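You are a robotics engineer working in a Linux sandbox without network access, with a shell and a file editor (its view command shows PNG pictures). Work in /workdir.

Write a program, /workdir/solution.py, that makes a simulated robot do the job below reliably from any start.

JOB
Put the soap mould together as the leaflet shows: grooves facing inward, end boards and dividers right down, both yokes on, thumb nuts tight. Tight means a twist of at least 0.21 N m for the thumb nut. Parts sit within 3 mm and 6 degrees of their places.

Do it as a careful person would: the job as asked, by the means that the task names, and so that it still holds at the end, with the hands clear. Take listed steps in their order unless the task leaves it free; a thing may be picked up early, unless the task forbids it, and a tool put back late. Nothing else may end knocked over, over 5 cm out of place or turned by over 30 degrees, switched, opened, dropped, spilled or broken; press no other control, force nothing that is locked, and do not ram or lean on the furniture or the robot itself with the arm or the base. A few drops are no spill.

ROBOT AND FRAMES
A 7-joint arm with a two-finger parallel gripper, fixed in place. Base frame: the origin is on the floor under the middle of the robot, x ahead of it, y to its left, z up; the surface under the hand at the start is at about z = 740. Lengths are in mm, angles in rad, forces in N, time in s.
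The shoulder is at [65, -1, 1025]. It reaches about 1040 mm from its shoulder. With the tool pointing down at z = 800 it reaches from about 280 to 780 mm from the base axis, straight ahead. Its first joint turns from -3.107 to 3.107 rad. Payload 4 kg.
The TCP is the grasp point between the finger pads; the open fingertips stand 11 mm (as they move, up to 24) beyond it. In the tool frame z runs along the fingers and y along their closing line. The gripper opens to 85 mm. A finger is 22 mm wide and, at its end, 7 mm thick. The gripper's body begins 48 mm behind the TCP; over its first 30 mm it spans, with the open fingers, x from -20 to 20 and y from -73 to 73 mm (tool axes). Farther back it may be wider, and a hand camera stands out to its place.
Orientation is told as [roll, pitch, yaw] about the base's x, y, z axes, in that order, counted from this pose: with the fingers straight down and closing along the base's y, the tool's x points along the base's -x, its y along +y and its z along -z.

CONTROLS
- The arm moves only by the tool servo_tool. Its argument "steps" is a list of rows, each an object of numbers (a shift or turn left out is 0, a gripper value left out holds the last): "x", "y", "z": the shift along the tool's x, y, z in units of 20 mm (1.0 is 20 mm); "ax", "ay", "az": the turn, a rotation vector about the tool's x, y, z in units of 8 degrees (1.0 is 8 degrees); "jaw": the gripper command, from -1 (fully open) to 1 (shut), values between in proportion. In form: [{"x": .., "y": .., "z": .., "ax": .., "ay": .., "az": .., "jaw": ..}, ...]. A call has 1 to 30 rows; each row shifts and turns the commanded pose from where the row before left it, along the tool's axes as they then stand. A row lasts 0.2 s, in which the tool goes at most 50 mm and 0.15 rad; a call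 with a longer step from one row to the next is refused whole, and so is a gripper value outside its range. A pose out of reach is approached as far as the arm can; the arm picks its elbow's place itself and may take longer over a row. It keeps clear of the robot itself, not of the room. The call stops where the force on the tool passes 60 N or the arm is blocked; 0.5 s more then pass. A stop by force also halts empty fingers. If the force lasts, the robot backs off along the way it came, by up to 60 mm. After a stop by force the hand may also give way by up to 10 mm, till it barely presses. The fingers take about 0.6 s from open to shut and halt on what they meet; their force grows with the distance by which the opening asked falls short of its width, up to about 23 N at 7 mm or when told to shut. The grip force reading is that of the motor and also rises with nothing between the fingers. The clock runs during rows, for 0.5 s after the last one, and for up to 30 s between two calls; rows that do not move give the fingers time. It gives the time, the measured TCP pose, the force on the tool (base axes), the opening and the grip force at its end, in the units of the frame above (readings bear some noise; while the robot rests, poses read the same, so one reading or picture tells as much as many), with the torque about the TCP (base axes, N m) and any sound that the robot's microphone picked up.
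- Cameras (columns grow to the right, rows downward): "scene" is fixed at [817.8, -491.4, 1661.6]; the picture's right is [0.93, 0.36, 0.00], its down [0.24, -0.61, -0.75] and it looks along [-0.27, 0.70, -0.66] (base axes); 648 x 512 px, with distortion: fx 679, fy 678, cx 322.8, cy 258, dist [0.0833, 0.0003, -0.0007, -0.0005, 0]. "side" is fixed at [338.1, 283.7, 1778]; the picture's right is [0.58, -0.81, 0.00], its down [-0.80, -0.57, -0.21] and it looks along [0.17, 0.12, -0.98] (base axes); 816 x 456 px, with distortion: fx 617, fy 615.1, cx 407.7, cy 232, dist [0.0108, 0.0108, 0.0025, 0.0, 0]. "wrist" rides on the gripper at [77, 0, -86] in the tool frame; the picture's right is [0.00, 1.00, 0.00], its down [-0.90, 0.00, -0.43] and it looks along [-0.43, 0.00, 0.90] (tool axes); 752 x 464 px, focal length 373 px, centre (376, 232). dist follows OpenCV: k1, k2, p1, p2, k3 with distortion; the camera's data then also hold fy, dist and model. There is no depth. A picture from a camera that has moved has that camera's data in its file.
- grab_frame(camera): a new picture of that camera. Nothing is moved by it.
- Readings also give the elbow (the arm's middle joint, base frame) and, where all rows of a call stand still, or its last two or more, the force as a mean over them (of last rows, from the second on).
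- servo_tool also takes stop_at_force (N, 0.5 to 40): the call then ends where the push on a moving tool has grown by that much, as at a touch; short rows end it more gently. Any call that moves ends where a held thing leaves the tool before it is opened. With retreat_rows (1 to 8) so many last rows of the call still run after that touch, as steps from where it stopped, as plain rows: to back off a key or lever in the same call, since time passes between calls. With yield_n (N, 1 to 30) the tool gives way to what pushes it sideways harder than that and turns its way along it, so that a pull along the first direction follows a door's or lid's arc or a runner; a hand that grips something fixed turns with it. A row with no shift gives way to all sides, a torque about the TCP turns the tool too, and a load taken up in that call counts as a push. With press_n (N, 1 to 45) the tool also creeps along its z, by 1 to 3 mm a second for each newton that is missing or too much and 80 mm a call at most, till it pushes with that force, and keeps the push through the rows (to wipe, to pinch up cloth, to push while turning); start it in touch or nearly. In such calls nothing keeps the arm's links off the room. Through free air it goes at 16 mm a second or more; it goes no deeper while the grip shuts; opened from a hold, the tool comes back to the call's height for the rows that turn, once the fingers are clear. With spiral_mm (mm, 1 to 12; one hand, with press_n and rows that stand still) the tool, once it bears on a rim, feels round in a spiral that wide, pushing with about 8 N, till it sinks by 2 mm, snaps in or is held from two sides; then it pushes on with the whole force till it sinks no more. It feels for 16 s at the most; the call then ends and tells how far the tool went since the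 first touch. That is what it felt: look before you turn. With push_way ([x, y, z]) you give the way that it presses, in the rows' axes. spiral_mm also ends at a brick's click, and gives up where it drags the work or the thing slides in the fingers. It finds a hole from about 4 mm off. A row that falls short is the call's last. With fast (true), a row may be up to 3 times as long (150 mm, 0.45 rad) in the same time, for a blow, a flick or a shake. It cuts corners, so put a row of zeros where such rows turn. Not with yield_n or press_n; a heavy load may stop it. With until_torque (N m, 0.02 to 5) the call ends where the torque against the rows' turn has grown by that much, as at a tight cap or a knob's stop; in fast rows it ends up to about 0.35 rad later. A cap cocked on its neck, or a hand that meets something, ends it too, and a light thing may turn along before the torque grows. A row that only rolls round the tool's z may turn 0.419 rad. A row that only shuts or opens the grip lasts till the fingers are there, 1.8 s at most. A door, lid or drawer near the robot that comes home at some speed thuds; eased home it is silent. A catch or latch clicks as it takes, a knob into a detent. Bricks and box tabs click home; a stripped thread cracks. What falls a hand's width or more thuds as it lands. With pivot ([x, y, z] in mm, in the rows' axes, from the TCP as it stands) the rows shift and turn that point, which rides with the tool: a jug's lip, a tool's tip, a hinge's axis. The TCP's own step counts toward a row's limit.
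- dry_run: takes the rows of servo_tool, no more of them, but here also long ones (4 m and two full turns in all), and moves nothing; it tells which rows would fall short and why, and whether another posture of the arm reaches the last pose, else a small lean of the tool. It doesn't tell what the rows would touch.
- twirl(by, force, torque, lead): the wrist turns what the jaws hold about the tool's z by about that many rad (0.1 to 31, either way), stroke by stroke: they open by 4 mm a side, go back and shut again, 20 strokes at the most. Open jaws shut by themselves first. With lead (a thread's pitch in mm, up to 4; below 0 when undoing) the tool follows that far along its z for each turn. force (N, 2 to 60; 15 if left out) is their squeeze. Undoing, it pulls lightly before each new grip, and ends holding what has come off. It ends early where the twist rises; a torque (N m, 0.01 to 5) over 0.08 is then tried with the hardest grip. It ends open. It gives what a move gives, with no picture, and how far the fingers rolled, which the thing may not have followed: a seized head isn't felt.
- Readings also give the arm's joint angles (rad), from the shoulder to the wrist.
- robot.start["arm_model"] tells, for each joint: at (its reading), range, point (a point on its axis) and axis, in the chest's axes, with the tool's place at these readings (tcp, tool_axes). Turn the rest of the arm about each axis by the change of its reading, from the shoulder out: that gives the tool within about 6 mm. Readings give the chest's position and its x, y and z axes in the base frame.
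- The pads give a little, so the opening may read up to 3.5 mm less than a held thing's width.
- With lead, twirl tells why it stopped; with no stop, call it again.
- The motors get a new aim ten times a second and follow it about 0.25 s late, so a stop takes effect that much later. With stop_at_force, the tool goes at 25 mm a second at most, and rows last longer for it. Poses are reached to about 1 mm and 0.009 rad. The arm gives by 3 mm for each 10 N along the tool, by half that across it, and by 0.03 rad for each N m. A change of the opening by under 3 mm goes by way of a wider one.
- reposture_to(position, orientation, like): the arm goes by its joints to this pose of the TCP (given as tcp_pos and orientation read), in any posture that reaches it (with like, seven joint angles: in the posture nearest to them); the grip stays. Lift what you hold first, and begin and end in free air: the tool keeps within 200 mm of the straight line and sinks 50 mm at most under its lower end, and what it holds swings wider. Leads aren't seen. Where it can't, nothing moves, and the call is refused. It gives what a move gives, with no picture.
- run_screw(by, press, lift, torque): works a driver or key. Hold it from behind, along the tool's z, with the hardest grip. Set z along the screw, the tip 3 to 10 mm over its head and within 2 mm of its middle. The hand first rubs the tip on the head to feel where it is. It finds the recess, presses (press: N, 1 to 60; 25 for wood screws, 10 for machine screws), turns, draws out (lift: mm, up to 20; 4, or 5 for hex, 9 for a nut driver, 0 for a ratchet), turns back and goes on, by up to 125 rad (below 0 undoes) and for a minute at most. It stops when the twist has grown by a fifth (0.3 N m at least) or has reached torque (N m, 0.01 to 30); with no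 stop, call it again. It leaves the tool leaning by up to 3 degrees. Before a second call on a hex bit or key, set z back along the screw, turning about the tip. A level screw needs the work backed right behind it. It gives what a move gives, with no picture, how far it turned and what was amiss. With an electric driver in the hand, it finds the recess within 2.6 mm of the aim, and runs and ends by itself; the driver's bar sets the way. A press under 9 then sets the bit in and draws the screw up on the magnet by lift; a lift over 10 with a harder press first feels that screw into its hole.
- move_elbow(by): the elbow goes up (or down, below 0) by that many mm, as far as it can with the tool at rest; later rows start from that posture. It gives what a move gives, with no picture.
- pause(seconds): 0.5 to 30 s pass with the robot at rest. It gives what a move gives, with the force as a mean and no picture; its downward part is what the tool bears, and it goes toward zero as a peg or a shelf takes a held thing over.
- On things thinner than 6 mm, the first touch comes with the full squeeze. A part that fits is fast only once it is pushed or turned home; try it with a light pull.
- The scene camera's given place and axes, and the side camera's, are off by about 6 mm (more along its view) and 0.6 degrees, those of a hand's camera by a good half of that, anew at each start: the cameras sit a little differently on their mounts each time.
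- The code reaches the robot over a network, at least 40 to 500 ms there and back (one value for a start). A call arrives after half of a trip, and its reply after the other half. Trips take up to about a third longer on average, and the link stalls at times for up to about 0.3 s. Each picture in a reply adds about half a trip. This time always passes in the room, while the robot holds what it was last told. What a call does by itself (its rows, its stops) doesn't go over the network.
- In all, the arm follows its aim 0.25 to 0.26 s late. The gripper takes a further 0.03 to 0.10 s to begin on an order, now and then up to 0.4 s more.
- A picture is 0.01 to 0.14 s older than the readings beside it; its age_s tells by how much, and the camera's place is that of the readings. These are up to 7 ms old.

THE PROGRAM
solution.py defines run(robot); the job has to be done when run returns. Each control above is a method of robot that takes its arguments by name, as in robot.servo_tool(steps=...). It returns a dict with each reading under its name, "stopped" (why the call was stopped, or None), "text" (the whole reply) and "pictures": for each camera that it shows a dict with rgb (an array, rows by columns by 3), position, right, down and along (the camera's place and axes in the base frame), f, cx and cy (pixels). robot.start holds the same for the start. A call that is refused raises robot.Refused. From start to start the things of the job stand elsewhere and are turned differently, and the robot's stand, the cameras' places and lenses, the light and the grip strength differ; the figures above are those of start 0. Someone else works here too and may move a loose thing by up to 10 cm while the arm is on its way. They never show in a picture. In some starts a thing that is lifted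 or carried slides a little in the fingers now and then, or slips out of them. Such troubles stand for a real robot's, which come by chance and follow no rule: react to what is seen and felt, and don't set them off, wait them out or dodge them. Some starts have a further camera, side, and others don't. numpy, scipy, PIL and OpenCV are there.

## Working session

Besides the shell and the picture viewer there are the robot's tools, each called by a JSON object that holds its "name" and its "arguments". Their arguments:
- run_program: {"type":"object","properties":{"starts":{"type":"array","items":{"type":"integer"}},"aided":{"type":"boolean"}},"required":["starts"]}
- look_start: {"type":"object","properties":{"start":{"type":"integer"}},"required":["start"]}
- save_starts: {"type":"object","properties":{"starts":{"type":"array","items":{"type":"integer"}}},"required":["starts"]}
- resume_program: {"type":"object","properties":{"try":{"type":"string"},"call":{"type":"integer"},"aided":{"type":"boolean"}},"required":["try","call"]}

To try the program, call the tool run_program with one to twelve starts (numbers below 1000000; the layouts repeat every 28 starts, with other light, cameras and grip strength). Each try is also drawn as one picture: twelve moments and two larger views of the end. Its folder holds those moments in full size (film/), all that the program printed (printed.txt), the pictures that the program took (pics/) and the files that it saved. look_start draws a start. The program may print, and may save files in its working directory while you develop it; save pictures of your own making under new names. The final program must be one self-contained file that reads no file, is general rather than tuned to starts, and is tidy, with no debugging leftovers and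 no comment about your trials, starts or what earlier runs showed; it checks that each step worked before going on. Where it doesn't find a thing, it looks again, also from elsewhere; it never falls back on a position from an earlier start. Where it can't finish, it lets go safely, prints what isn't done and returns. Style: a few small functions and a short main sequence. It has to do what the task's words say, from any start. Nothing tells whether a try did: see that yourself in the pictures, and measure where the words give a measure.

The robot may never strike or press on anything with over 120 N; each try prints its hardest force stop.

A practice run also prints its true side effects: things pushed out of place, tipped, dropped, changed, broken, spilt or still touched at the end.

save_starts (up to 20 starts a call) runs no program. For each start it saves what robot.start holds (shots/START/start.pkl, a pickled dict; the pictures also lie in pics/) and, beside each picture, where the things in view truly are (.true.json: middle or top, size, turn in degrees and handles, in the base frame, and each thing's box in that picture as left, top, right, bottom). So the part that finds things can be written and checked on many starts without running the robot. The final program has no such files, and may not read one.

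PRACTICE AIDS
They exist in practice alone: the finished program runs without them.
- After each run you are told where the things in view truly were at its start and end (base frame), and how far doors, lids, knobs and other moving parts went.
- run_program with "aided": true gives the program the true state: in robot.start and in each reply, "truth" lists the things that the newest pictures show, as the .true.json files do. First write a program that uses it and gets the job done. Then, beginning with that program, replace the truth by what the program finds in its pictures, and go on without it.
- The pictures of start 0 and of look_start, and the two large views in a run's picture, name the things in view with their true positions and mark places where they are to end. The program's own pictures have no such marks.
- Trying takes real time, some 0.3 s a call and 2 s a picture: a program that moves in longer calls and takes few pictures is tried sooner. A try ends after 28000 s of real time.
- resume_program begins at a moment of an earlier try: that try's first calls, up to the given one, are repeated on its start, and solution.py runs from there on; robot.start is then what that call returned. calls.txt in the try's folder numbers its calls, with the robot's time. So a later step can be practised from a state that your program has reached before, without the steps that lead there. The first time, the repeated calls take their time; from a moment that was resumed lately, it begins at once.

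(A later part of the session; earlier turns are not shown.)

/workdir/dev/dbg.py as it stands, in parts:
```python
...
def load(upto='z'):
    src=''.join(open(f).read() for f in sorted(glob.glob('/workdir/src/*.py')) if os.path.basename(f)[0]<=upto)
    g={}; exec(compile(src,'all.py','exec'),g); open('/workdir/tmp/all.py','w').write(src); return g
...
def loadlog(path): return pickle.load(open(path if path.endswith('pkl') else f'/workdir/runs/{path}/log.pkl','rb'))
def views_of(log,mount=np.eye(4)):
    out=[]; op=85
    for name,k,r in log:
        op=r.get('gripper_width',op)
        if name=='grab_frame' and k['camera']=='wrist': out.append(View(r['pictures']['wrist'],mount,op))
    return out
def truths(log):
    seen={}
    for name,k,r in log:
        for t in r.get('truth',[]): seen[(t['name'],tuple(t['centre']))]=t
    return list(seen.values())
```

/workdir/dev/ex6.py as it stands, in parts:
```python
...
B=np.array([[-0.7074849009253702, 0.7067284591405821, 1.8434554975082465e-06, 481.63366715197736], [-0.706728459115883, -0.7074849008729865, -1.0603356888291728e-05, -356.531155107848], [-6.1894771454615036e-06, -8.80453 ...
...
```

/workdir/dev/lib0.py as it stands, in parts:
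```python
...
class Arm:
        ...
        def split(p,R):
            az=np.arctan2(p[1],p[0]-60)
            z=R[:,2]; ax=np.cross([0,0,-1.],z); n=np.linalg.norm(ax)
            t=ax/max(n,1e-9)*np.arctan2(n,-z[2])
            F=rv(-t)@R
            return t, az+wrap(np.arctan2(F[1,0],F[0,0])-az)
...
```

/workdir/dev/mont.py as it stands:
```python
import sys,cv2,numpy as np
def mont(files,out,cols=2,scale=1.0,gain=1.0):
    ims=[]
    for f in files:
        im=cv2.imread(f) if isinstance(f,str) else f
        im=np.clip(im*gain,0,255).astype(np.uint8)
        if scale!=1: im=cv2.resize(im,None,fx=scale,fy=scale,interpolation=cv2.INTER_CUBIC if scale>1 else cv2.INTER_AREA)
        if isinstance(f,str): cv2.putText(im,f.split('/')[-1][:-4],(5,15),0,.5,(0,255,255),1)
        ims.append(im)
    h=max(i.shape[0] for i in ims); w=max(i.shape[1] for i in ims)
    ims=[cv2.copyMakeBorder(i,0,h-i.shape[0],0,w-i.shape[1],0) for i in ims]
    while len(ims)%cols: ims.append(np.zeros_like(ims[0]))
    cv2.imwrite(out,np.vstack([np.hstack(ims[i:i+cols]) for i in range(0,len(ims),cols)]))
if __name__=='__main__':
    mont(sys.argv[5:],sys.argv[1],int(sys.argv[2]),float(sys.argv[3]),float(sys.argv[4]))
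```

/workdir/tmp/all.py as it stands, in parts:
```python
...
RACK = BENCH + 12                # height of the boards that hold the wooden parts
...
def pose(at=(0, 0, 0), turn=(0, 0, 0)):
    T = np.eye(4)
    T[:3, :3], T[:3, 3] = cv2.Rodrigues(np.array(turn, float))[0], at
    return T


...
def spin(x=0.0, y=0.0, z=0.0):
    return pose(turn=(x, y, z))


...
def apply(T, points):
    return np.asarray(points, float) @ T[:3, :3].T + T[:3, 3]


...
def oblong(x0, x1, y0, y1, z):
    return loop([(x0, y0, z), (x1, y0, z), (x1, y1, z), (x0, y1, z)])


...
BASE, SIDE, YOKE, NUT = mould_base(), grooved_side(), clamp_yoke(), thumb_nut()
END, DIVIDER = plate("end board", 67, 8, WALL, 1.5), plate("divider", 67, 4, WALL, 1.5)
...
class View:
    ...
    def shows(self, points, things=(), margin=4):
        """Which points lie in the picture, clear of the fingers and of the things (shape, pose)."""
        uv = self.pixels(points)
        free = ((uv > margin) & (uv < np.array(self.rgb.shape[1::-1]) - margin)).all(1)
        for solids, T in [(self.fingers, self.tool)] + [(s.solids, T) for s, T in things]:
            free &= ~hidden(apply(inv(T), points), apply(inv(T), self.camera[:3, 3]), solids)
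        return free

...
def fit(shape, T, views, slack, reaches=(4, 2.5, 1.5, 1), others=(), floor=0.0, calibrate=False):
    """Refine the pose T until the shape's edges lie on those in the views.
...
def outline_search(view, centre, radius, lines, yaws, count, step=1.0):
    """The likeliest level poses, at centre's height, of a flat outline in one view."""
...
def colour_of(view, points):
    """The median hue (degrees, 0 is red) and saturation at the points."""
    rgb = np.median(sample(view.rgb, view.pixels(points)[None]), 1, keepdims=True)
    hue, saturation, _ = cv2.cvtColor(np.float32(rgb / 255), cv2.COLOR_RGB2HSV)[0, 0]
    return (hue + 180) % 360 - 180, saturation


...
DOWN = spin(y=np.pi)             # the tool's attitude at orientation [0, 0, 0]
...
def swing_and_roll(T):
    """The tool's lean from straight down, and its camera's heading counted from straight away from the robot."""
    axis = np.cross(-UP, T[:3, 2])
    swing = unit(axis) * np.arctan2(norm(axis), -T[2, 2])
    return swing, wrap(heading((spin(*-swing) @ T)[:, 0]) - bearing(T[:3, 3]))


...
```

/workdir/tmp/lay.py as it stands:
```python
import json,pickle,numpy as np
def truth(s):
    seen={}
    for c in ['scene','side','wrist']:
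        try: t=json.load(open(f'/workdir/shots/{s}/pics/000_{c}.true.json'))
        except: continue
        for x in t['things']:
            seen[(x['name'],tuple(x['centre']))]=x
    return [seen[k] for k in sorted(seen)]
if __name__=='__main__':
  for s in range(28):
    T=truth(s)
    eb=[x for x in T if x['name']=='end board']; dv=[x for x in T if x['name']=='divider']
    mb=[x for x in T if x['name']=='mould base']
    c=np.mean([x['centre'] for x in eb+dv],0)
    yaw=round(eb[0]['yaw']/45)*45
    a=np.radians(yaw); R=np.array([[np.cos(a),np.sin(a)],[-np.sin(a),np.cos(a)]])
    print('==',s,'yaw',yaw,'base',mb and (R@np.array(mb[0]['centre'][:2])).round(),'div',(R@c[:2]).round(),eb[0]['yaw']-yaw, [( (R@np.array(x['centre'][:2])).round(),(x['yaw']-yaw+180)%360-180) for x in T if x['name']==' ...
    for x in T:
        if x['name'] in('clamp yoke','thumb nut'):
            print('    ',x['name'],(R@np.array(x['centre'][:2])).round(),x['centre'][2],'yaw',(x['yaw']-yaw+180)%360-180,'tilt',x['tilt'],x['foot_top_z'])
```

```bash
cd /workdir/dev; cat > t5.py <<'EOF'
from dbg import *
cal=pickle.load(open('/workdir/tmp/cal.pkl','rb'))
def face(shape,T):
    x,y=shape.size[:2]/2
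    return apply(T,[(a,b,0) for a in np.linspace(-.8*x,.8*x,15) for b in (-.3*y,0)])
for s in (1,3,7,8,9,11,12,17,20,23,24,27):
    log=loadlog(f'006_start{s}'); m,B=cal[s]; V=views_of(log,m); tr=truths(log)
    if B[:2,1]@B[:2,3]<0: B=B@spin(z=np.pi)
    for shape,ov,cl,u in ((SIDE,4,(6,7),-290),(END,8,(10,11),265),(DIVIDER,8,(10,11),265)):
        t0=time.time(); x,y=shape.size[:2]/2
        C=outline_search(V[ov],apply(B,[u,0,29]),190,oblong(-x,x,-y,y,0),np.arange(0,np.pi,1.6/x),8)
        t1=time.time(); row=[]
        tt=np.array([t['centre'] for t in tr if t['name']==shape.name])
        for c in C:
            T,sc=max((fit(shape,c@spin(z=k*np.pi),[V[ov]],[4,4,2,.01,.01,.05],(3,2,1),floor=RACK+1) for k in range(2 if shape is SIDE else 1)),key=lambda r:r[1])
            T2,sc2=max((fit(shape,T@spin(z=k*np.pi),[V[i] for i in cl],[4,4,2,.02,.02,.05],(6,4,2,1),floor=RACK+1) for k in range(2 if shape is SIDE else 1)),key=lambda r:r[1])
            e=norm(tt[:,:2]-T2[:2,3],axis=1).min(); h,sa=colour_of(V[cl[1]],face(shape,T2))
            row.append(f"{'*' if e<2.5 else ' '}{sc:.2f}/{sc2:.2f}"+(f"({h:.0f},{sa:.2f})" if sc2>.5 else ''))
        print(s,shape.name[:4],f'{t1-t0:.1f}',' '.join(row))
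EOF
python3 t5.py
```

```text
1 groo 1.7 *0.76/0.83(26,0.49) *0.80/0.80(26,0.46)  0.50/0.64(24,0.48)  0.59/0.57(26,0.53)  0.58/0.47  0.52/0.32  0.48/0.58(28,0.43)  0.54/0.55(31,0.41)
1 end  0.3 *0.82/0.84(30,0.43) *0.86/0.80(28,0.42)  0.53/0.21  0.42/0.23  0.48/0.23  0.49/0.25  0.41/0.20  0.45/0.49
1 divi 0.3 *0.73/0.71(-0,0.12) *0.72/0.80(10,0.14)  0.36/0.39  0.41/0.24  0.50/0.22  0.48/0.23  0.35/0.14  0.50/0.30
3 groo 1.6 *0.78/0.77(25,0.46) *0.77/0.81(25,0.48)  0.48/0.56(25,0.47)  0.54/0.45  0.53/0.51(73,0.28)  0.52/0.55(60,0.20)  0.36/0.26  0.33/0.23
3 end  0.3 *0.80/0.83(34,0.40)  0.54/0.21  0.49/0.22  0.48/0.22  0.49/0.26  0.47/0.23  0.43/0.24 *0.76/0.81(32,0.40)
3 divi 0.3 *0.79/0.74(6,0.10) *0.74/0.79(15,0.11)  0.44/0.27  0.31/0.17  0.42/0.27  0.35/0.12  0.39/0.21  0.48/0.24
7 groo 1.7 *0.79/0.79(24,0.49) *0.78/0.81(29,0.49)  0.55/0.48  0.56/0.52(29,0.48)  0.38/0.52(23,0.53)  0.53/0.54(30,0.48)  0.43/0.23  0.36/0.49
7 end  0.3 *0.79/0.77(32,0.45) *0.78/0.79(29,0.44)  0.44/0.21  0.55/0.22  0.49/0.22  0.49/0.24  0.57/0.30  0.46/0.27
7 divi 0.3 *0.75/0.73(21,0.17) *0.84/0.75(17,0.17)  0.31/0.20  0.41/0.24  0.32/0.14  0.31/0.18  0.38/0.29  0.40/0.38
8 groo 1.6 *0.82/0.80(26,0.47) *0.80/0.82(32,0.45)  0.45/0.61(25,0.48)  0.62/0.55(32,0.45)  0.55/0.46  0.42/0.57(26,0.46)  0.56/0.55(32,0.44)  0.48/0.55(37,0.36)
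8 end  0.3 *0.80/0.78(34,0.40) *0.76/0.77(33,0.39)  0.54/0.20  0.43/0.22  0.42/0.20  0.48/0.24  0.59/0.46  0.45/0.35
8 divi 0.3 *0.81/0.76(21,0.09) *0.81/0.70(18,0.08)  0.46/0.25  0.32/0.22  0.26/0.18  0.37/0.19  0.43/0.22  0.41/0.25
9 groo 1.6 *0.52/0.75(26,0.48) *0.79/0.78(31,0.48)  0.55/0.50(31,0.46)  0.56/0.50(31,0.46)  0.57/0.54(31,0.48)  0.38/0.54(34,0.43)  0.37/0.52(33,0.39)  0.53/0.52(31,0.46)
9 end  0.4 *0.80/0.84(33,0.43) *0.70/0.77(30,0.42)  0.57/0.23  0.46/0.21  0.43/0.21  0.49/0.31  0.49/0.30  0.43/0.23
9 divi 0.3 *0.80/0.80(17,0.13) *0.80/0.72(18,0.13)  0.27/0.17  0.32/0.21  0.47/0.25  0.31/0.19  0.48/0.32  0.41/0.25
11 groo 1.6 *0.77/0.81(28,0.50) *0.83/0.78(26,0.46)  0.54/0.51(28,0.38)  0.55/0.53(45,0.36)  0.45/0.30  0.48/0.60(31,0.44)  0.38/0.23  0.40/0.54(29,0.48)
11 end  0.3 *0.81/0.82(33,0.43)  0.55/0.22 *0.80/0.76(31,0.43)  0.49/0.30  0.43/0.21  0.51/0.32  0.35/0.34  0.48/0.32
11 divi 0.3 *0.82/0.74(18,0.14) *0.75/0.73(18,0.14)  0.29/0.19  0.40/0.38  0.42/0.23  0.48/0.27  0.51/0.24  0.48/0.27
12 groo 1.6 *0.83/0.81(30,0.44) *0.81/0.85(25,0.49)  0.41/0.54(32,0.42)  0.40/0.58(23,0.47)  0.52/0.59(25,0.49)  0.52/0.48  0.55/0.52(27,0.50)  0.57/0.53(25,0.49)
12 end  0.3 *0.80/0.81(34,0.41) *0.86/0.77(31,0.39)  0.53/0.34  0.52/0.49  0.44/0.33  0.46/0.23  0.32/0.13  0.35/0.19
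12 divi 0.3 *0.72/0.76(15,0.10) *0.78/0.78(20,0.11)  0.62/0.41  0.31/0.22  0.27/0.21  0.44/0.26  0.43/0.27  0.40/0.16
17 groo 1.6 *0.81/0.80(23,0.49) *0.74/0.82(27,0.49)  0.41/0.57(23,0.50)  0.63/0.54(28,0.47)  0.59/0.50  0.56/0.48  0.55/0.53(28,0.46)  0.48/0.29
17 end  0.3 *0.74/0.81(31,0.43) *0.79/0.79(27,0.42)  0.55/0.11  0.45/0.17  0.49/0.20  0.49/0.14  0.56/0.45  0.43/0.32
17 divi 0.3 *0.79/0.73(10,0.13) *0.76/0.75(9,0.13)  0.49/0.26  0.34/0.21  0.44/0.24  0.27/0.14  0.32/0.19  0.42/0.18
20 groo 1.6 *0.79/0.76(26,0.49) *0.74/0.79(29,0.49)  0.48/0.57(29,0.45)  0.56/0.47  0.45/0.28  0.36/0.50  0.35/0.51(25,0.50)  0.52/0.53(39,0.40)
20 end  0.3 *0.76/0.80(34,0.43) *0.80/0.79(31,0.42)  0.54/0.19  0.45/0.23  0.51/0.47  0.48/0.32 *0.69/0.80(34,0.43)  0.44/0.32
20 divi 0.3 *0.74/0.71(22,0.13) *0.69/0.77(22,0.14)  0.41/0.39  0.32/0.18  0.30/0.17  0.41/0.22  0.34/0.18  0.35/0.14
23 groo 1.7 *0.78/0.82(33,0.44) *0.79/0.78(27,0.45)  0.55/0.51(32,0.43)  0.63/0.55(33,0.44)  0.55/0.55(34,0.43)  0.45/0.24  0.47/0.60(22,0.45)  0.51/0.56(46,0.26)
23 end  0.3 *0.81/0.81(36,0.40)  0.55/0.21  0.47/0.19  0.48/0.22  0.41/0.20  0.42/0.18 *0.78/0.73(33,0.39)  0.53/0.49
23 divi 0.3 *0.82/0.74(14,0.07) *0.76/0.80(26,0.09)  0.40/0.37  0.46/0.22  0.29/0.16  0.32/0.15  0.28/0.09  0.33/0.19
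24 groo 1.6 *0.82/0.79(27,0.49) *0.78/0.80(29,0.51)  0.46/0.24  0.54/0.52(30,0.48)  0.57/0.53(30,0.47)  0.47/0.60(37,0.39)  0.42/0.21  0.39/0.20
24 end  0.3 *0.80/0.80(32,0.47) *0.80/0.81(30,0.46)  0.49/0.21  0.45/0.20  0.57/0.16  0.60/0.27  0.50/0.27  0.54/0.44
24 divi 0.3 *0.80/0.71(24,0.20) *0.77/0.74(26,0.20)  0.57/0.29  0.52/0.20  0.41/0.27  0.42/0.21  0.30/0.20  0.27/0.19
27 groo 1.6 *0.71/0.76(30,0.49) *0.77/0.73(24,0.50)  0.55/0.44  0.48/0.27  0.58/0.51(29,0.48)  0.51/0.48  0.39/0.21  0.50/0.50(30,0.48)
27 end  0.3 *0.77/0.80(32,0.45)  0.54/0.22  0.48/0.24  0.47/0.26  0.47/0.25 *0.73/0.82(30,0.44)  0.41/0.21  0.54/0.33
27 divi 0.3 *0.76/0.77(14,0.14) *0.79/0.73(16,0.15)  0.32/0.19  0.32/0.19  0.41/0.19  0.47/0.26  0.41/0.26  0.40/0.24
```

```bash
cd /workdir/dev; python3 - <<'EOF'
from dbg import *
log=loadlog('008_start3')
print([j['range'] for j in log[0][2]['arm_model']['joints']] if 'arm_model' in log[0][2] else log[0][2].keys())
l7=loadlog('007_start3')
print(l7[0][2]['arm_model'])
class R: pass
for n,k,r in log+l7[::9]:
    if 'joint angles' in r and (n=='twirl' or 'joints allow' in r['text']):
        T=pose(r["tcp_pos"], Rotation.from_euler("xyz", r["orientation"]).as_rotvec()) @ DOWN
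        if n=='twirl' or np.random.rand()<.3: print(n,r['joint angles'],round(swing_and_roll(T)[1],2),[l[-18:] for l in r['text'].split('\n') if 'allow' in l])
EOF
cd ..; python3 tmp/lay.py | cut -c1-150
```

```text
== 0 yaw -45 base [ 62. 643.] div [327. 675.] -1.0 [(array([-248.,  657.]), 3.0), (array([-251.,  712.]), -177.0)]
     clamp yoke [-293.  513.] 755.0 yaw -97.0 tilt 7 [740.0, 770.0]
     clamp yoke [-151.  507.] 748.0 yaw 175.0 tilt 0 [740.0, 757.0]
     thumb nut [225. 536.] 750.0 yaw 135.0 tilt 20 [736.0, 764.0]
     thumb nut [404. 584.] 759.0 yaw 156.0 tilt 0 [752.0, 767.0]
== 1 yaw -90 base [] div [227. 686.] 0.0 [(array([-349.,  657.]), 3.0), (array([-352.,  712.]), -177.0)]
     clamp yoke [-476.  518.] 755.0 yaw 53.0 tilt 7 [740.0, 770.0]
     clamp yoke [-251.  605.] 757.0 yaw 31.0 tilt 6 [743.0, 771.0]
     thumb nut [108. 540.] 747.0 yaw -108.0 tilt 0 [740.0, 755.0]
     thumb nut [284. 542.] 754.0 yaw -6.0 tilt 90 [736.0, 773.0]
== 2 yaw -135 base [-88. 593.] div [177. 624.] -5.0 [(array([-397.,  612.]), -3.0), (array([-395.,  666.]), 177.0)]
     clamp yoke [-293.  517.] 755.0 yaw 126.0 tilt 8 [740.0, 771.0]
     clamp yoke [-465.  519.] 760.0 yaw -18.0 tilt 0 [752.0, 769.0]
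     thumb nut [237. 510.] 759.0 yaw 66.0 tilt 0 [752.0, 767.0]
     thumb nut [ 65. 453.] 747.0 yaw 9.0 tilt 0 [740.0, 755.0]
== 3 yaw -135 base [-88. 593.] div [177. 635.] 0.0 [(array([-374.,  616.]), -1.0), (array([-373.,  671.]), 179.0)]
     clamp yoke [-307.  525.] 760.0 yaw 10.0 tilt 0 [752.0, 769.0]
     clamp yoke [-491.  536.] 753.0 yaw -48.0 tilt 0 [745.0, 762.0]
     thumb nut [210. 525.] 759.0 yaw -9.0 tilt 0 [752.0, 767.0]
     thumb nut [ 88. 514.] 759.0 yaw 132.0 tilt 0 [752.0, 767.0]
== 4 yaw -135 base [ 62. 593.] div [327. 636.] 0.0 [(array([-274.,  607.]), -7.0), (array([-268.,  661.]), 173.0)]
     clamp yoke [-170.  520.] 756.0 yaw -100.0 tilt 6 [742.0, 770.0]
     clamp yoke [-330.  508.] 755.0 yaw -126.0 tilt 7 [740.0, 770.0]
     thumb nut [345. 479.] 747.0 yaw -179.0 tilt 0 [740.0, 755.0]
     thumb nut [283. 495.] 750.0 yaw 38.0 tilt 20 [736.0, 764.0]
== 5 yaw -135 base [ 12. 593.] div [277. 635.] 0.0 [(array([-278.,  607.]), 0.0), (array([-278.,  663.]), -180.0)]
     clamp yoke [-239.  509.] 755.0 yaw 105.0 tilt 7 [740.0, 770.0]
     clamp yoke [-434.  501.] 748.0 yaw 77.0 tilt 0 [740.0, 757.0]
     thumb nut [337. 464.] 747.0 yaw -40.0 tilt 0 [740.0, 755.0]
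     thumb nut [253. 520.] 759.0 yaw 88.0 tilt 0 [752.0, 767.0]
== 6 yaw -135 base [-38. 643.] div [227. 685.] 0.0 [(array([-328.,  658.]), 0.0), (array([-328.,  713.]), -180.0)]
     clamp yoke [-245.  532.] 748.0 yaw -4.0 tilt 0 [740.0, 757.0]
     clamp yoke [-434.  540.] 755.0 yaw 76.0 tilt 7 [740.0, 770.0]
     thumb nut [252. 519.] 747.0 yaw -29.0 tilt 0 [740.0, 755.0]
     thumb nut [131. 617.] 759.0 yaw 142.0 tilt 0 [752.0, 767.0]
== 7 yaw -135 base [ 12. 593.] div [277. 635.] 0.0 [(array([-281.,  605.]), -2.0), (array([-279.,  660.]), 178.0)]
     clamp yoke [-133.  547.] 751.0 yaw -97.0 tilt 90 [740.0, 762.0]
     clamp yoke [-326.  449.] 748.0 yaw 158.0 tilt 0 [740.0, 757.0]
     thumb nut [349. 559.] 759.0 yaw -88.0 tilt 0 [752.0, 767.0]
     thumb nut [256. 526.] 759.0 yaw -179.0 tilt 0 [752.0, 767.0]
== 8 yaw -135 base [-38. 593.] div [226. 629.] -1.0 [(array([-324.,  611.]), -2.0), (array([-322.,  666.]), 178.0)]
     clamp yoke [-236.  464.] 748.0 yaw 177.0 tilt 0 [740.0, 757.0]
     clamp yoke [-371.  461.] 748.0 yaw 165.0 tilt 0 [740.0, 757.0]
     thumb nut [298. 461.] 747.0 yaw -179.0 tilt 0 [740.0, 755.0]
     thumb nut [137. 495.] 754.0 yaw -10.0 tilt 55 [736.0, 771.0]
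== 9 yaw -135 base [112. 593.] div [367. 624.] -3.0 [(array([-182.,  610.]), 2.0), (array([-184.,  665.]), -178.0)]
     clamp yoke [-129.  561.] 760.0 yaw 22.0 tilt 0 [752.0, 769.0]
     clamp yoke [-307.  502.] 752.0 yaw -64.0 tilt 20 [740.0, 764.0]
     thumb nut [433. 506.] 759.0 yaw -37.0 tilt 0 [752.0, 767.0]
     thumb nut [290. 559.] 759.0 yaw -39.0 tilt 0 [752.0, 767.0]
== 10 yaw -135 base [ 12. 643.] div [277. 686.] 0.0 [(array([-278.,  658.]), 0.0), (array([-278.,  713.]), -180.0)]
     clamp yoke [-217.  500.] 748.0 yaw -124.0 tilt 0 [740.0, 757.0]
     clamp yoke [-303.  601.] 760.0 yaw 171.0 tilt 0 [752.0, 769.0]
     thumb nut [303. 541.] 747.0 yaw 134.0 tilt 0 [740.0, 755.0]
     thumb nut [189. 527.] 747.0 yaw 33.0 tilt 0 [740.0, 755.0]
== 11 yaw -135 base [ 12. 593.] div [277. 635.] 0.0 [(array([-278.,  607.]), 0.0), (array([-278.,  663.]), -180.0)]
     clamp yoke [-163.  455.] 748.0 yaw 152.0 tilt 0 [740.0, 757.0]
     clamp yoke [-365.  530.] 757.0 yaw -52.0 tilt 8 [742.0, 771.0]
     thumb nut [296. 525.] 759.0 yaw -155.0 tilt 0 [752.0, 767.0]
     thumb nut [237. 499.] 753.0 yaw 164.0 tilt 47 [733.0, 772.0]
== 12 yaw -135 base [-88. 643.] div [163. 655.] -2.0 [(array([-419.,  657.]), -1.0), (array([-418.,  712.]), 179.0)]
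     clamp yoke [-297.  518.] 748.0 yaw -10.0 tilt 0 [740.0, 757.0]
     clamp yoke [-520.  544.] 752.0 yaw 147.0 tilt 5 [740.0, 764.0]
     thumb nut [227. 555.] 759.0 yaw -110.0 tilt 0 [752.0, 767.0]
     thumb nut [109. 511.] 747.0 yaw -120.0 tilt 0 [740.0, 755.0]
== 13 yaw -135 base [-38. 643.] div [227. 685.] 0.0 [(array([-334.,  658.]), -1.0), (array([-334.,  713.]), 179.0)]
     clamp yoke [-272.  525.] 755.0 yaw 97.0 tilt 7 [740.0, 770.0]
     clamp yoke [-482.  586.] 755.0 yaw -160.0 tilt 7 [740.0, 770.0]
     thumb nut [300. 528.] 747.0 yaw -113.0 tilt 0 [740.0, 755.0]
     thumb nut [101. 547.] 747.0 yaw -13.0 tilt 0 [740.0, 755.0]
== 14 yaw -135 base [] div [223. 674.] 3.0 [(array([-328.,  658.]), 0.0), (array([-328.,  713.]), -180.0)]
     clamp yoke [-206.  513.] 748.0 yaw 148.0 tilt 0 [740.0, 757.0]
     clamp yoke [-378.  534.] 755.0 yaw 108.0 tilt 7 [740.0, 770.0]
     thumb nut [259. 503.] 747.0 yaw 58.0 tilt 0 [740.0, 755.0]
     thumb nut [197. 550.] 759.0 yaw 112.0 tilt 0 [752.0, 767.0]
== 15 yaw -135 base [] div [326. 618.] 6.0 [(array([-221.,  609.]), 0.0), (array([-223.,  664.]), -180.0)]
     clamp yoke [-131.  489.] 755.0 yaw 55.0 tilt 7 [740.0, 770.0]
     clamp yoke [-349.  530.] 755.0 yaw -11.0 tilt 7 [740.0, 770.0]
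     thumb nut [373. 540.] 759.0 yaw -47.0 tilt 0 [752.0, 767.0]
     thumb nut [173. 492.] 747.0 yaw 117.0 tilt 0 [740.0, 755.0]
== 16 yaw -135 base [-38. 593.] div [227. 636.] 0.0 [(array([-330.,  605.]), 1.0), (array([-331.,  660.]), -179.0)]
     clamp yoke [-227.  469.] 748.0 yaw -144.0 tilt 0 [740.0, 757.0]
     clamp yoke [-359.  493.] 755.0 yaw 117.0 tilt 7 [740.0, 770.0]
     thumb nut [275. 477.] 747.0 yaw -173.0 tilt 0 [740.0, 755.0]
     thumb nut [180. 475.] 747.0 yaw 28.0 tilt 0 [740.0, 755.0]
== 17 yaw -135 base [ 12. 643.] div [277. 686.] 0.0 [(array([-279.,  663.]), 7.0), (array([-286.,  718.]), -173.0)]
     clamp yoke [-181.  594.] 757.0 yaw 157.0 tilt 5 [744.0, 770.0]
     clamp yoke [-382.  578.] 755.0 yaw -41.0 tilt 8 [741.0, 770.0]
     thumb nut [361. 519.] 747.0 yaw -20.0 tilt 0 [740.0, 755.0]
     thumb nut [247. 560.] 759.0 yaw -15.0 tilt 0 [752.0, 767.0]
== 18 yaw -135 base [ 12. 593.] div [277. 635.] 0.0 [(array([-269.,  612.]), 2.0), (array([-271.,  667.]), -178.0)]
     clamp yoke [-171.  458.] 748.0 yaw 30.0 tilt 0 [740.0, 757.0]
     clamp yoke [-356.  503.] 755.0 yaw 97.0 tilt 7 [740.0, 770.0]
     thumb nut [352. 457.] 747.0 yaw 86.0 tilt 0 [740.0, 755.0]
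     thumb nut [187. 480.] 747.0 yaw -74.0 tilt 0 [740.0, 755.0]
== 19 yaw -135 base [ 12. 593.] div [277. 635.] 0.0 [(array([-284.,  618.]), -2.0), (array([-282.,  672.]), 178.0)]
     clamp yoke [-173.  473.] 748.0 yaw -172.0 tilt 0 [740.0, 757.0]
     clamp yoke [-313.  492.] 755.0 yaw 121.0 tilt 7 [740.0, 770.0]
     thumb nut [361. 478.] 747.0 yaw -109.0 tilt 0 [740.0, 755.0]
     thumb nut [235. 460.] 747.0 yaw 139.0 tilt 0 [740.0, 755.0]
== 20 yaw -135 base [] div [277. 635.] 0.0 [(array([-291.,  610.]), 3.0), (array([-295.,  664.]), -177.0)]
     clamp yoke [-180.  521.] 755.0 yaw -85.0 tilt 7 [740.0, 770.0]
     clamp yoke [-323.  508.] 755.0 yaw -104.0 tilt 7 [740.0, 770.0]
     thumb nut [250. 462.] 747.0 yaw 97.0 tilt 0 [740.0, 755.0]
     thumb nut [334. 560.] 759.0 yaw -176.0 tilt 0 [752.0, 767.0]
== 21 yaw -135 base [] div [227. 636.] 0.0 [(array([-342.,  605.]), 3.0), (array([-345.,  660.]), -177.0)]
     clamp yoke [-281.  503.] 755.0 yaw -132.0 tilt 7 [740.0, 770.0]
     clamp yoke [-390.  521.] 756.0 yaw -46.0 tilt 9 [741.0, 772.0]
     thumb nut [303. 472.] 747.0 yaw 77.0 tilt 0 [740.0, 755.0]
     thumb nut [189. 496.] 750.0 yaw -125.0 tilt 22 [735.0, 764.0]
== 22 yaw -135 base [ 12. 593.] div [277. 635.] 0.0 [(array([-318.,  604.]), 5.0), (array([-322.,  659.]), -175.0)]
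     clamp yoke [-223.  450.] 748.0 yaw -172.0 tilt 0 [740.0, 757.0]
     clamp yoke [-345.  529.] 756.0 yaw 88.0 tilt 6 [743.0, 770.0]
     thumb nut [336. 482.] 747.0 yaw -92.0 tilt 0 [740.0, 755.0]
     thumb nut [199. 510.] 759.0 yaw -19.0 tilt 0 [752.0, 767.0]
== 23 yaw -135 base [] div [327. 636.] 0.0 [(array([-228.,  608.]), 0.0), (array([-228.,  663.]), -180.0)]
     clamp yoke [-164.  486.] 751.0 yaw -3.0 tilt 90 [740.0, 762.0]
     clamp yoke [-347.  544.] 755.0 yaw 153.0 tilt 7 [740.0, 770.0]
     thumb nut [411. 520.] 759.0 yaw 123.0 tilt 0 [752.0, 767.0]
     thumb nut [206. 466.] 747.0 yaw -180.0 tilt 0 [740.0, 755.0]
== 24 yaw -135 base [-88. 643.] div [177. 686.] 0.0 [(array([-378.,  658.]), 0.0), (array([-378.,  713.]), -180.0)]
     clamp yoke [-314.  512.] 748.0 yaw 40.0 tilt 0 [740.0, 757.0]
     clamp yoke [-483.  537.] 751.0 yaw -26.0 tilt 14 [740.0, 762.0]
     thumb nut [248. 518.] 747.0 yaw -91.0 tilt 0 [740.0, 755.0]
     thumb nut [ 90. 581.] 759.0 yaw -173.0 tilt 0 [752.0, 767.0]
== 25 yaw -135 base [ 12. 593.] div [273. 629.] -2.0 [(array([-291.,  613.]), 6.0), (array([-297.,  668.]), -174.0)]
     clamp yoke [-157.  455.] 748.0 yaw -13.0 tilt 0 [740.0, 757.0]
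     clamp yoke [-386.  526.] 756.0 yaw 87.0 tilt 6 [742.0, 770.0]
     thumb nut [344. 507.] 759.0 yaw -17.0 tilt 0 [752.0, 767.0]
     thumb nut [245. 493.] 753.0 yaw -174.0 tilt 56 [737.0, 769.0]
== 26 yaw -135 base [ 62. 593.] div [327. 636.] 0.0 [(array([-248.,  610.]), 5.0), (array([-253.,  665.]), -175.0)]
     clamp yoke [-160.  528.] 755.0 yaw -49.0 tilt 8 [740.0, 771.0]
     clamp yoke [-387.  483.] 748.0 yaw 142.0 tilt 0 [740.0, 757.0]
     thumb nut [382. 511.] 759.0 yaw -81.0 tilt 0 [752.0, 767.0]
     thumb nut [305. 478.] 747.0 yaw -118.0 tilt 0 [740.0, 755.0]
== 27 yaw -135 base [ 12. 593.] div [277. 635.] 0.0 [(array([-264.,  605.]), -1.0), (array([-264.,  660.]), 179.0)]
     clamp yoke [-218.  482.] 755.0 yaw -75.0 tilt 7 [740.0, 770.0]
     clamp yoke [-412.  487.] 748.0 yaw -46.0 tilt 0 [740.0, 757.0]
     thumb nut [331. 496.] 750.0 yaw -28.0 tilt 23 [735.0, 765.0]
     thumb nut [203. 551.] 759.0 yaw -90.0 tilt 0 [752.0, 767.0]Traceback (most recent call last):
  File "<stdin>", line 3, in <module>
KeyError: 'joints'
```

```bash
cd /workdir/dev; python3 - <<'EOF'
from dbg import *
log=loadlog('008_start3')
l7=loadlog('007_start3')
am=l7[0][2]['arm_model']; print(str(am)[:900])
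for n,k,r in log+l7[::9]:
    if 'joint angles' in r and (n=='twirl' or 'joints allow' in r['text']):
        T=pose(r["tcp_pos"], Rotation.from_euler("xyz", r["orientation"]).as_rotvec()) @ DOWN
        if n=='twirl' or np.random.rand()<.15: print(n,r['joint angles'],round(swing_and_roll(T)[1],2),[l[-18:] for l in r['text'].split('\n') if 'allow' in l])
EOF
```

```text
{'at': [-0.83828, 0.38956, 0.03403, 1.4858, -0.01344, 1.26624, -2.26788], 'range': [[-3.05433, 3.05433], [-2.19911, 2.19911], [-3.05433, 3.05433], [0.03491, 2.53073], [-3.05433, 3.05433], [-2.04204, 2.04204], [-3.05433, 3.05433]], 'point': [[60.0, 0.0, -128.4], [56.0, -3.6, 0.0], [104.7, -67.3, 194.6], [163.0, -122.6, 389.1], [295.5, -270.9, 326.6], [360.6, -348.3, 294.8], [360.7, -348.2, 127.4]], 'axis': [[0.0, 0.0, 1.0], [0.7434, 0.6688, 0.0], [-0.254, 0.2824, -0.9251], [0.7641, 0.645, -0.0129], [-0.6125, 0.7315, 0.2997], [0.7667, 0.642, 0.0], [0.0, 0.0001, 1.0]], 'slides': [False, False, False, False, False, False, False], 'tcp': [360.7, -348.2, -14.7], 'tool_axes': [[-1.0, 0.0, 0.0], [0.0, 1.0, -0.0001], [0.0, -0.0001, -1.0]]}
servo_tool [-0.33, 1.244, 1.073, 1.663, 0.435, -0.942, -1.206] 0.09 [' of: [5.76, -5.76]']
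servo_tool [0.286, 1.257, 1.124, 0.852, 2.1, -1.468, -2.728] -0.0 ['f: [0.349, -6.109]']
servo_tool [0.187, 1.004, 0.901, 1.482, 2.285, -1.075, -1.264] 1.25 ['of: [1.92, -4.887]']
servo_tool [-0.278, 1.068, 1.251, 1.435, 2.122, -1.354, -2.354] 0.08 ['f: [0.698, -5.934]']
twirl [0.016, 1.077, 1.293, 1.346, 2.105, -1.447, -2.714] -0.25 []
twirl [0.026, 1.072, 1.285, 1.363, 2.112, -1.414, -2.73] -0.27 []
twirl [-0.01, 0.986, 1.117, 1.372, 2.244, -1.299, -1.684] 0.84 []
servo_tool [-0.01, 0.916, 1.159, 1.288, 2.307, -1.415, -1.735] 0.84 ['f: [1.396, -5.236]']
servo_tool [-0.276, 1.023, 1.309, 1.37, 2.162, -1.459, -2.382] 0.08 ['f: [0.698, -5.934]']
servo_tool [-0.291, 1.037, 1.292, 1.375, 2.147, -1.45, -2.375] 0.08 ['f: [0.698, -5.934]']
twirl [-0.267, 1.063, 1.318, 1.419, 2.107, -1.421, -2.7] -0.27 []
twirl [-0.258, 1.072, 1.319, 1.414, 2.115, -1.415, -2.717] -0.28 []
twirl [-0.319, 0.951, 1.089, 1.419, 2.295, -1.264, -1.337] 1.2 []
servo_tool [-1.101, 0.831, -0.71, 1.536, 0.607, 1.009, 1.004] 1.48 ['f: [5.411, -2.443]']
```

```bash
cd /workdir/dev; cat > t6.py <<'EOF'
from dbg import *
cal=pickle.load(open('/workdir/tmp/cal.pkl','rb'))
ims=[]
for s in (1,3,7,8,9,11,12,17,20,23,24,27):
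    log=loadlog(f'006_start{s}'); m,B=cal[s]; V=views_of(log,m); tr=truths(log)
    row=[]
    for t in tr:
        if t['name']=='thumb nut':
            for v in (V[8],V[9]):
                p=np.array(t['centre'])+np.array([(9*np.cos(a),9*np.sin(a),4) for a in np.arange(12)*.52])
                if v.shows(p).all():
                    row.append(np.round(colour_of(v,p),2))
    print(s,*row)
    if s in(7,9,23,24,1,8):
        ims.append(np.clip(V[4 if s not in(1,8) else 8].rgb[...,::-1]*1.2,0,255).astype(np.uint8))
mont(ims,'/workdir/tmp/m.png',2,1)
EOF
python3 t6.py
```

```text
1 [40.94  0.69] [38.85  0.71] [38.37  0.73] [39.12  0.76]
3 [44.9   0.63] [41.21  0.69] [39.33  0.72] [38.9   0.73]
7 [36.38  0.76] [36.27  0.74] [37.69  0.74] [37.54  0.74]
8 [42.5   0.69] [42.8   0.64] [41.69  0.7 ] [42.18  0.69]
9 [44.04  0.64] [41.24  0.7 ] [40.07  0.73] [41.02  0.71]
11 [43.75  0.74] [40.11  0.71] [38.24  0.74] [37.74  0.75]
12 [43.78  0.67] [41.96  0.7 ] [41.04  0.71] [39.74  0.71]
17 [40.11  0.7 ] [39.29  0.71] [39.16  0.71] [39.11  0.72]
20 [43.82  0.68] [38.86  0.75] [39.35  0.74] [38.77  0.74]
23 [43.21  0.68] [37.89  0.75] [42.26  0.71] [43.2   0.69]
24 [50.42  0.55] [40.32  0.72] [39.07  0.74] [40.3   0.72]
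27 [42.21  0.67] [39.72  0.72] [39.06  0.75] [38.71  0.76]
```

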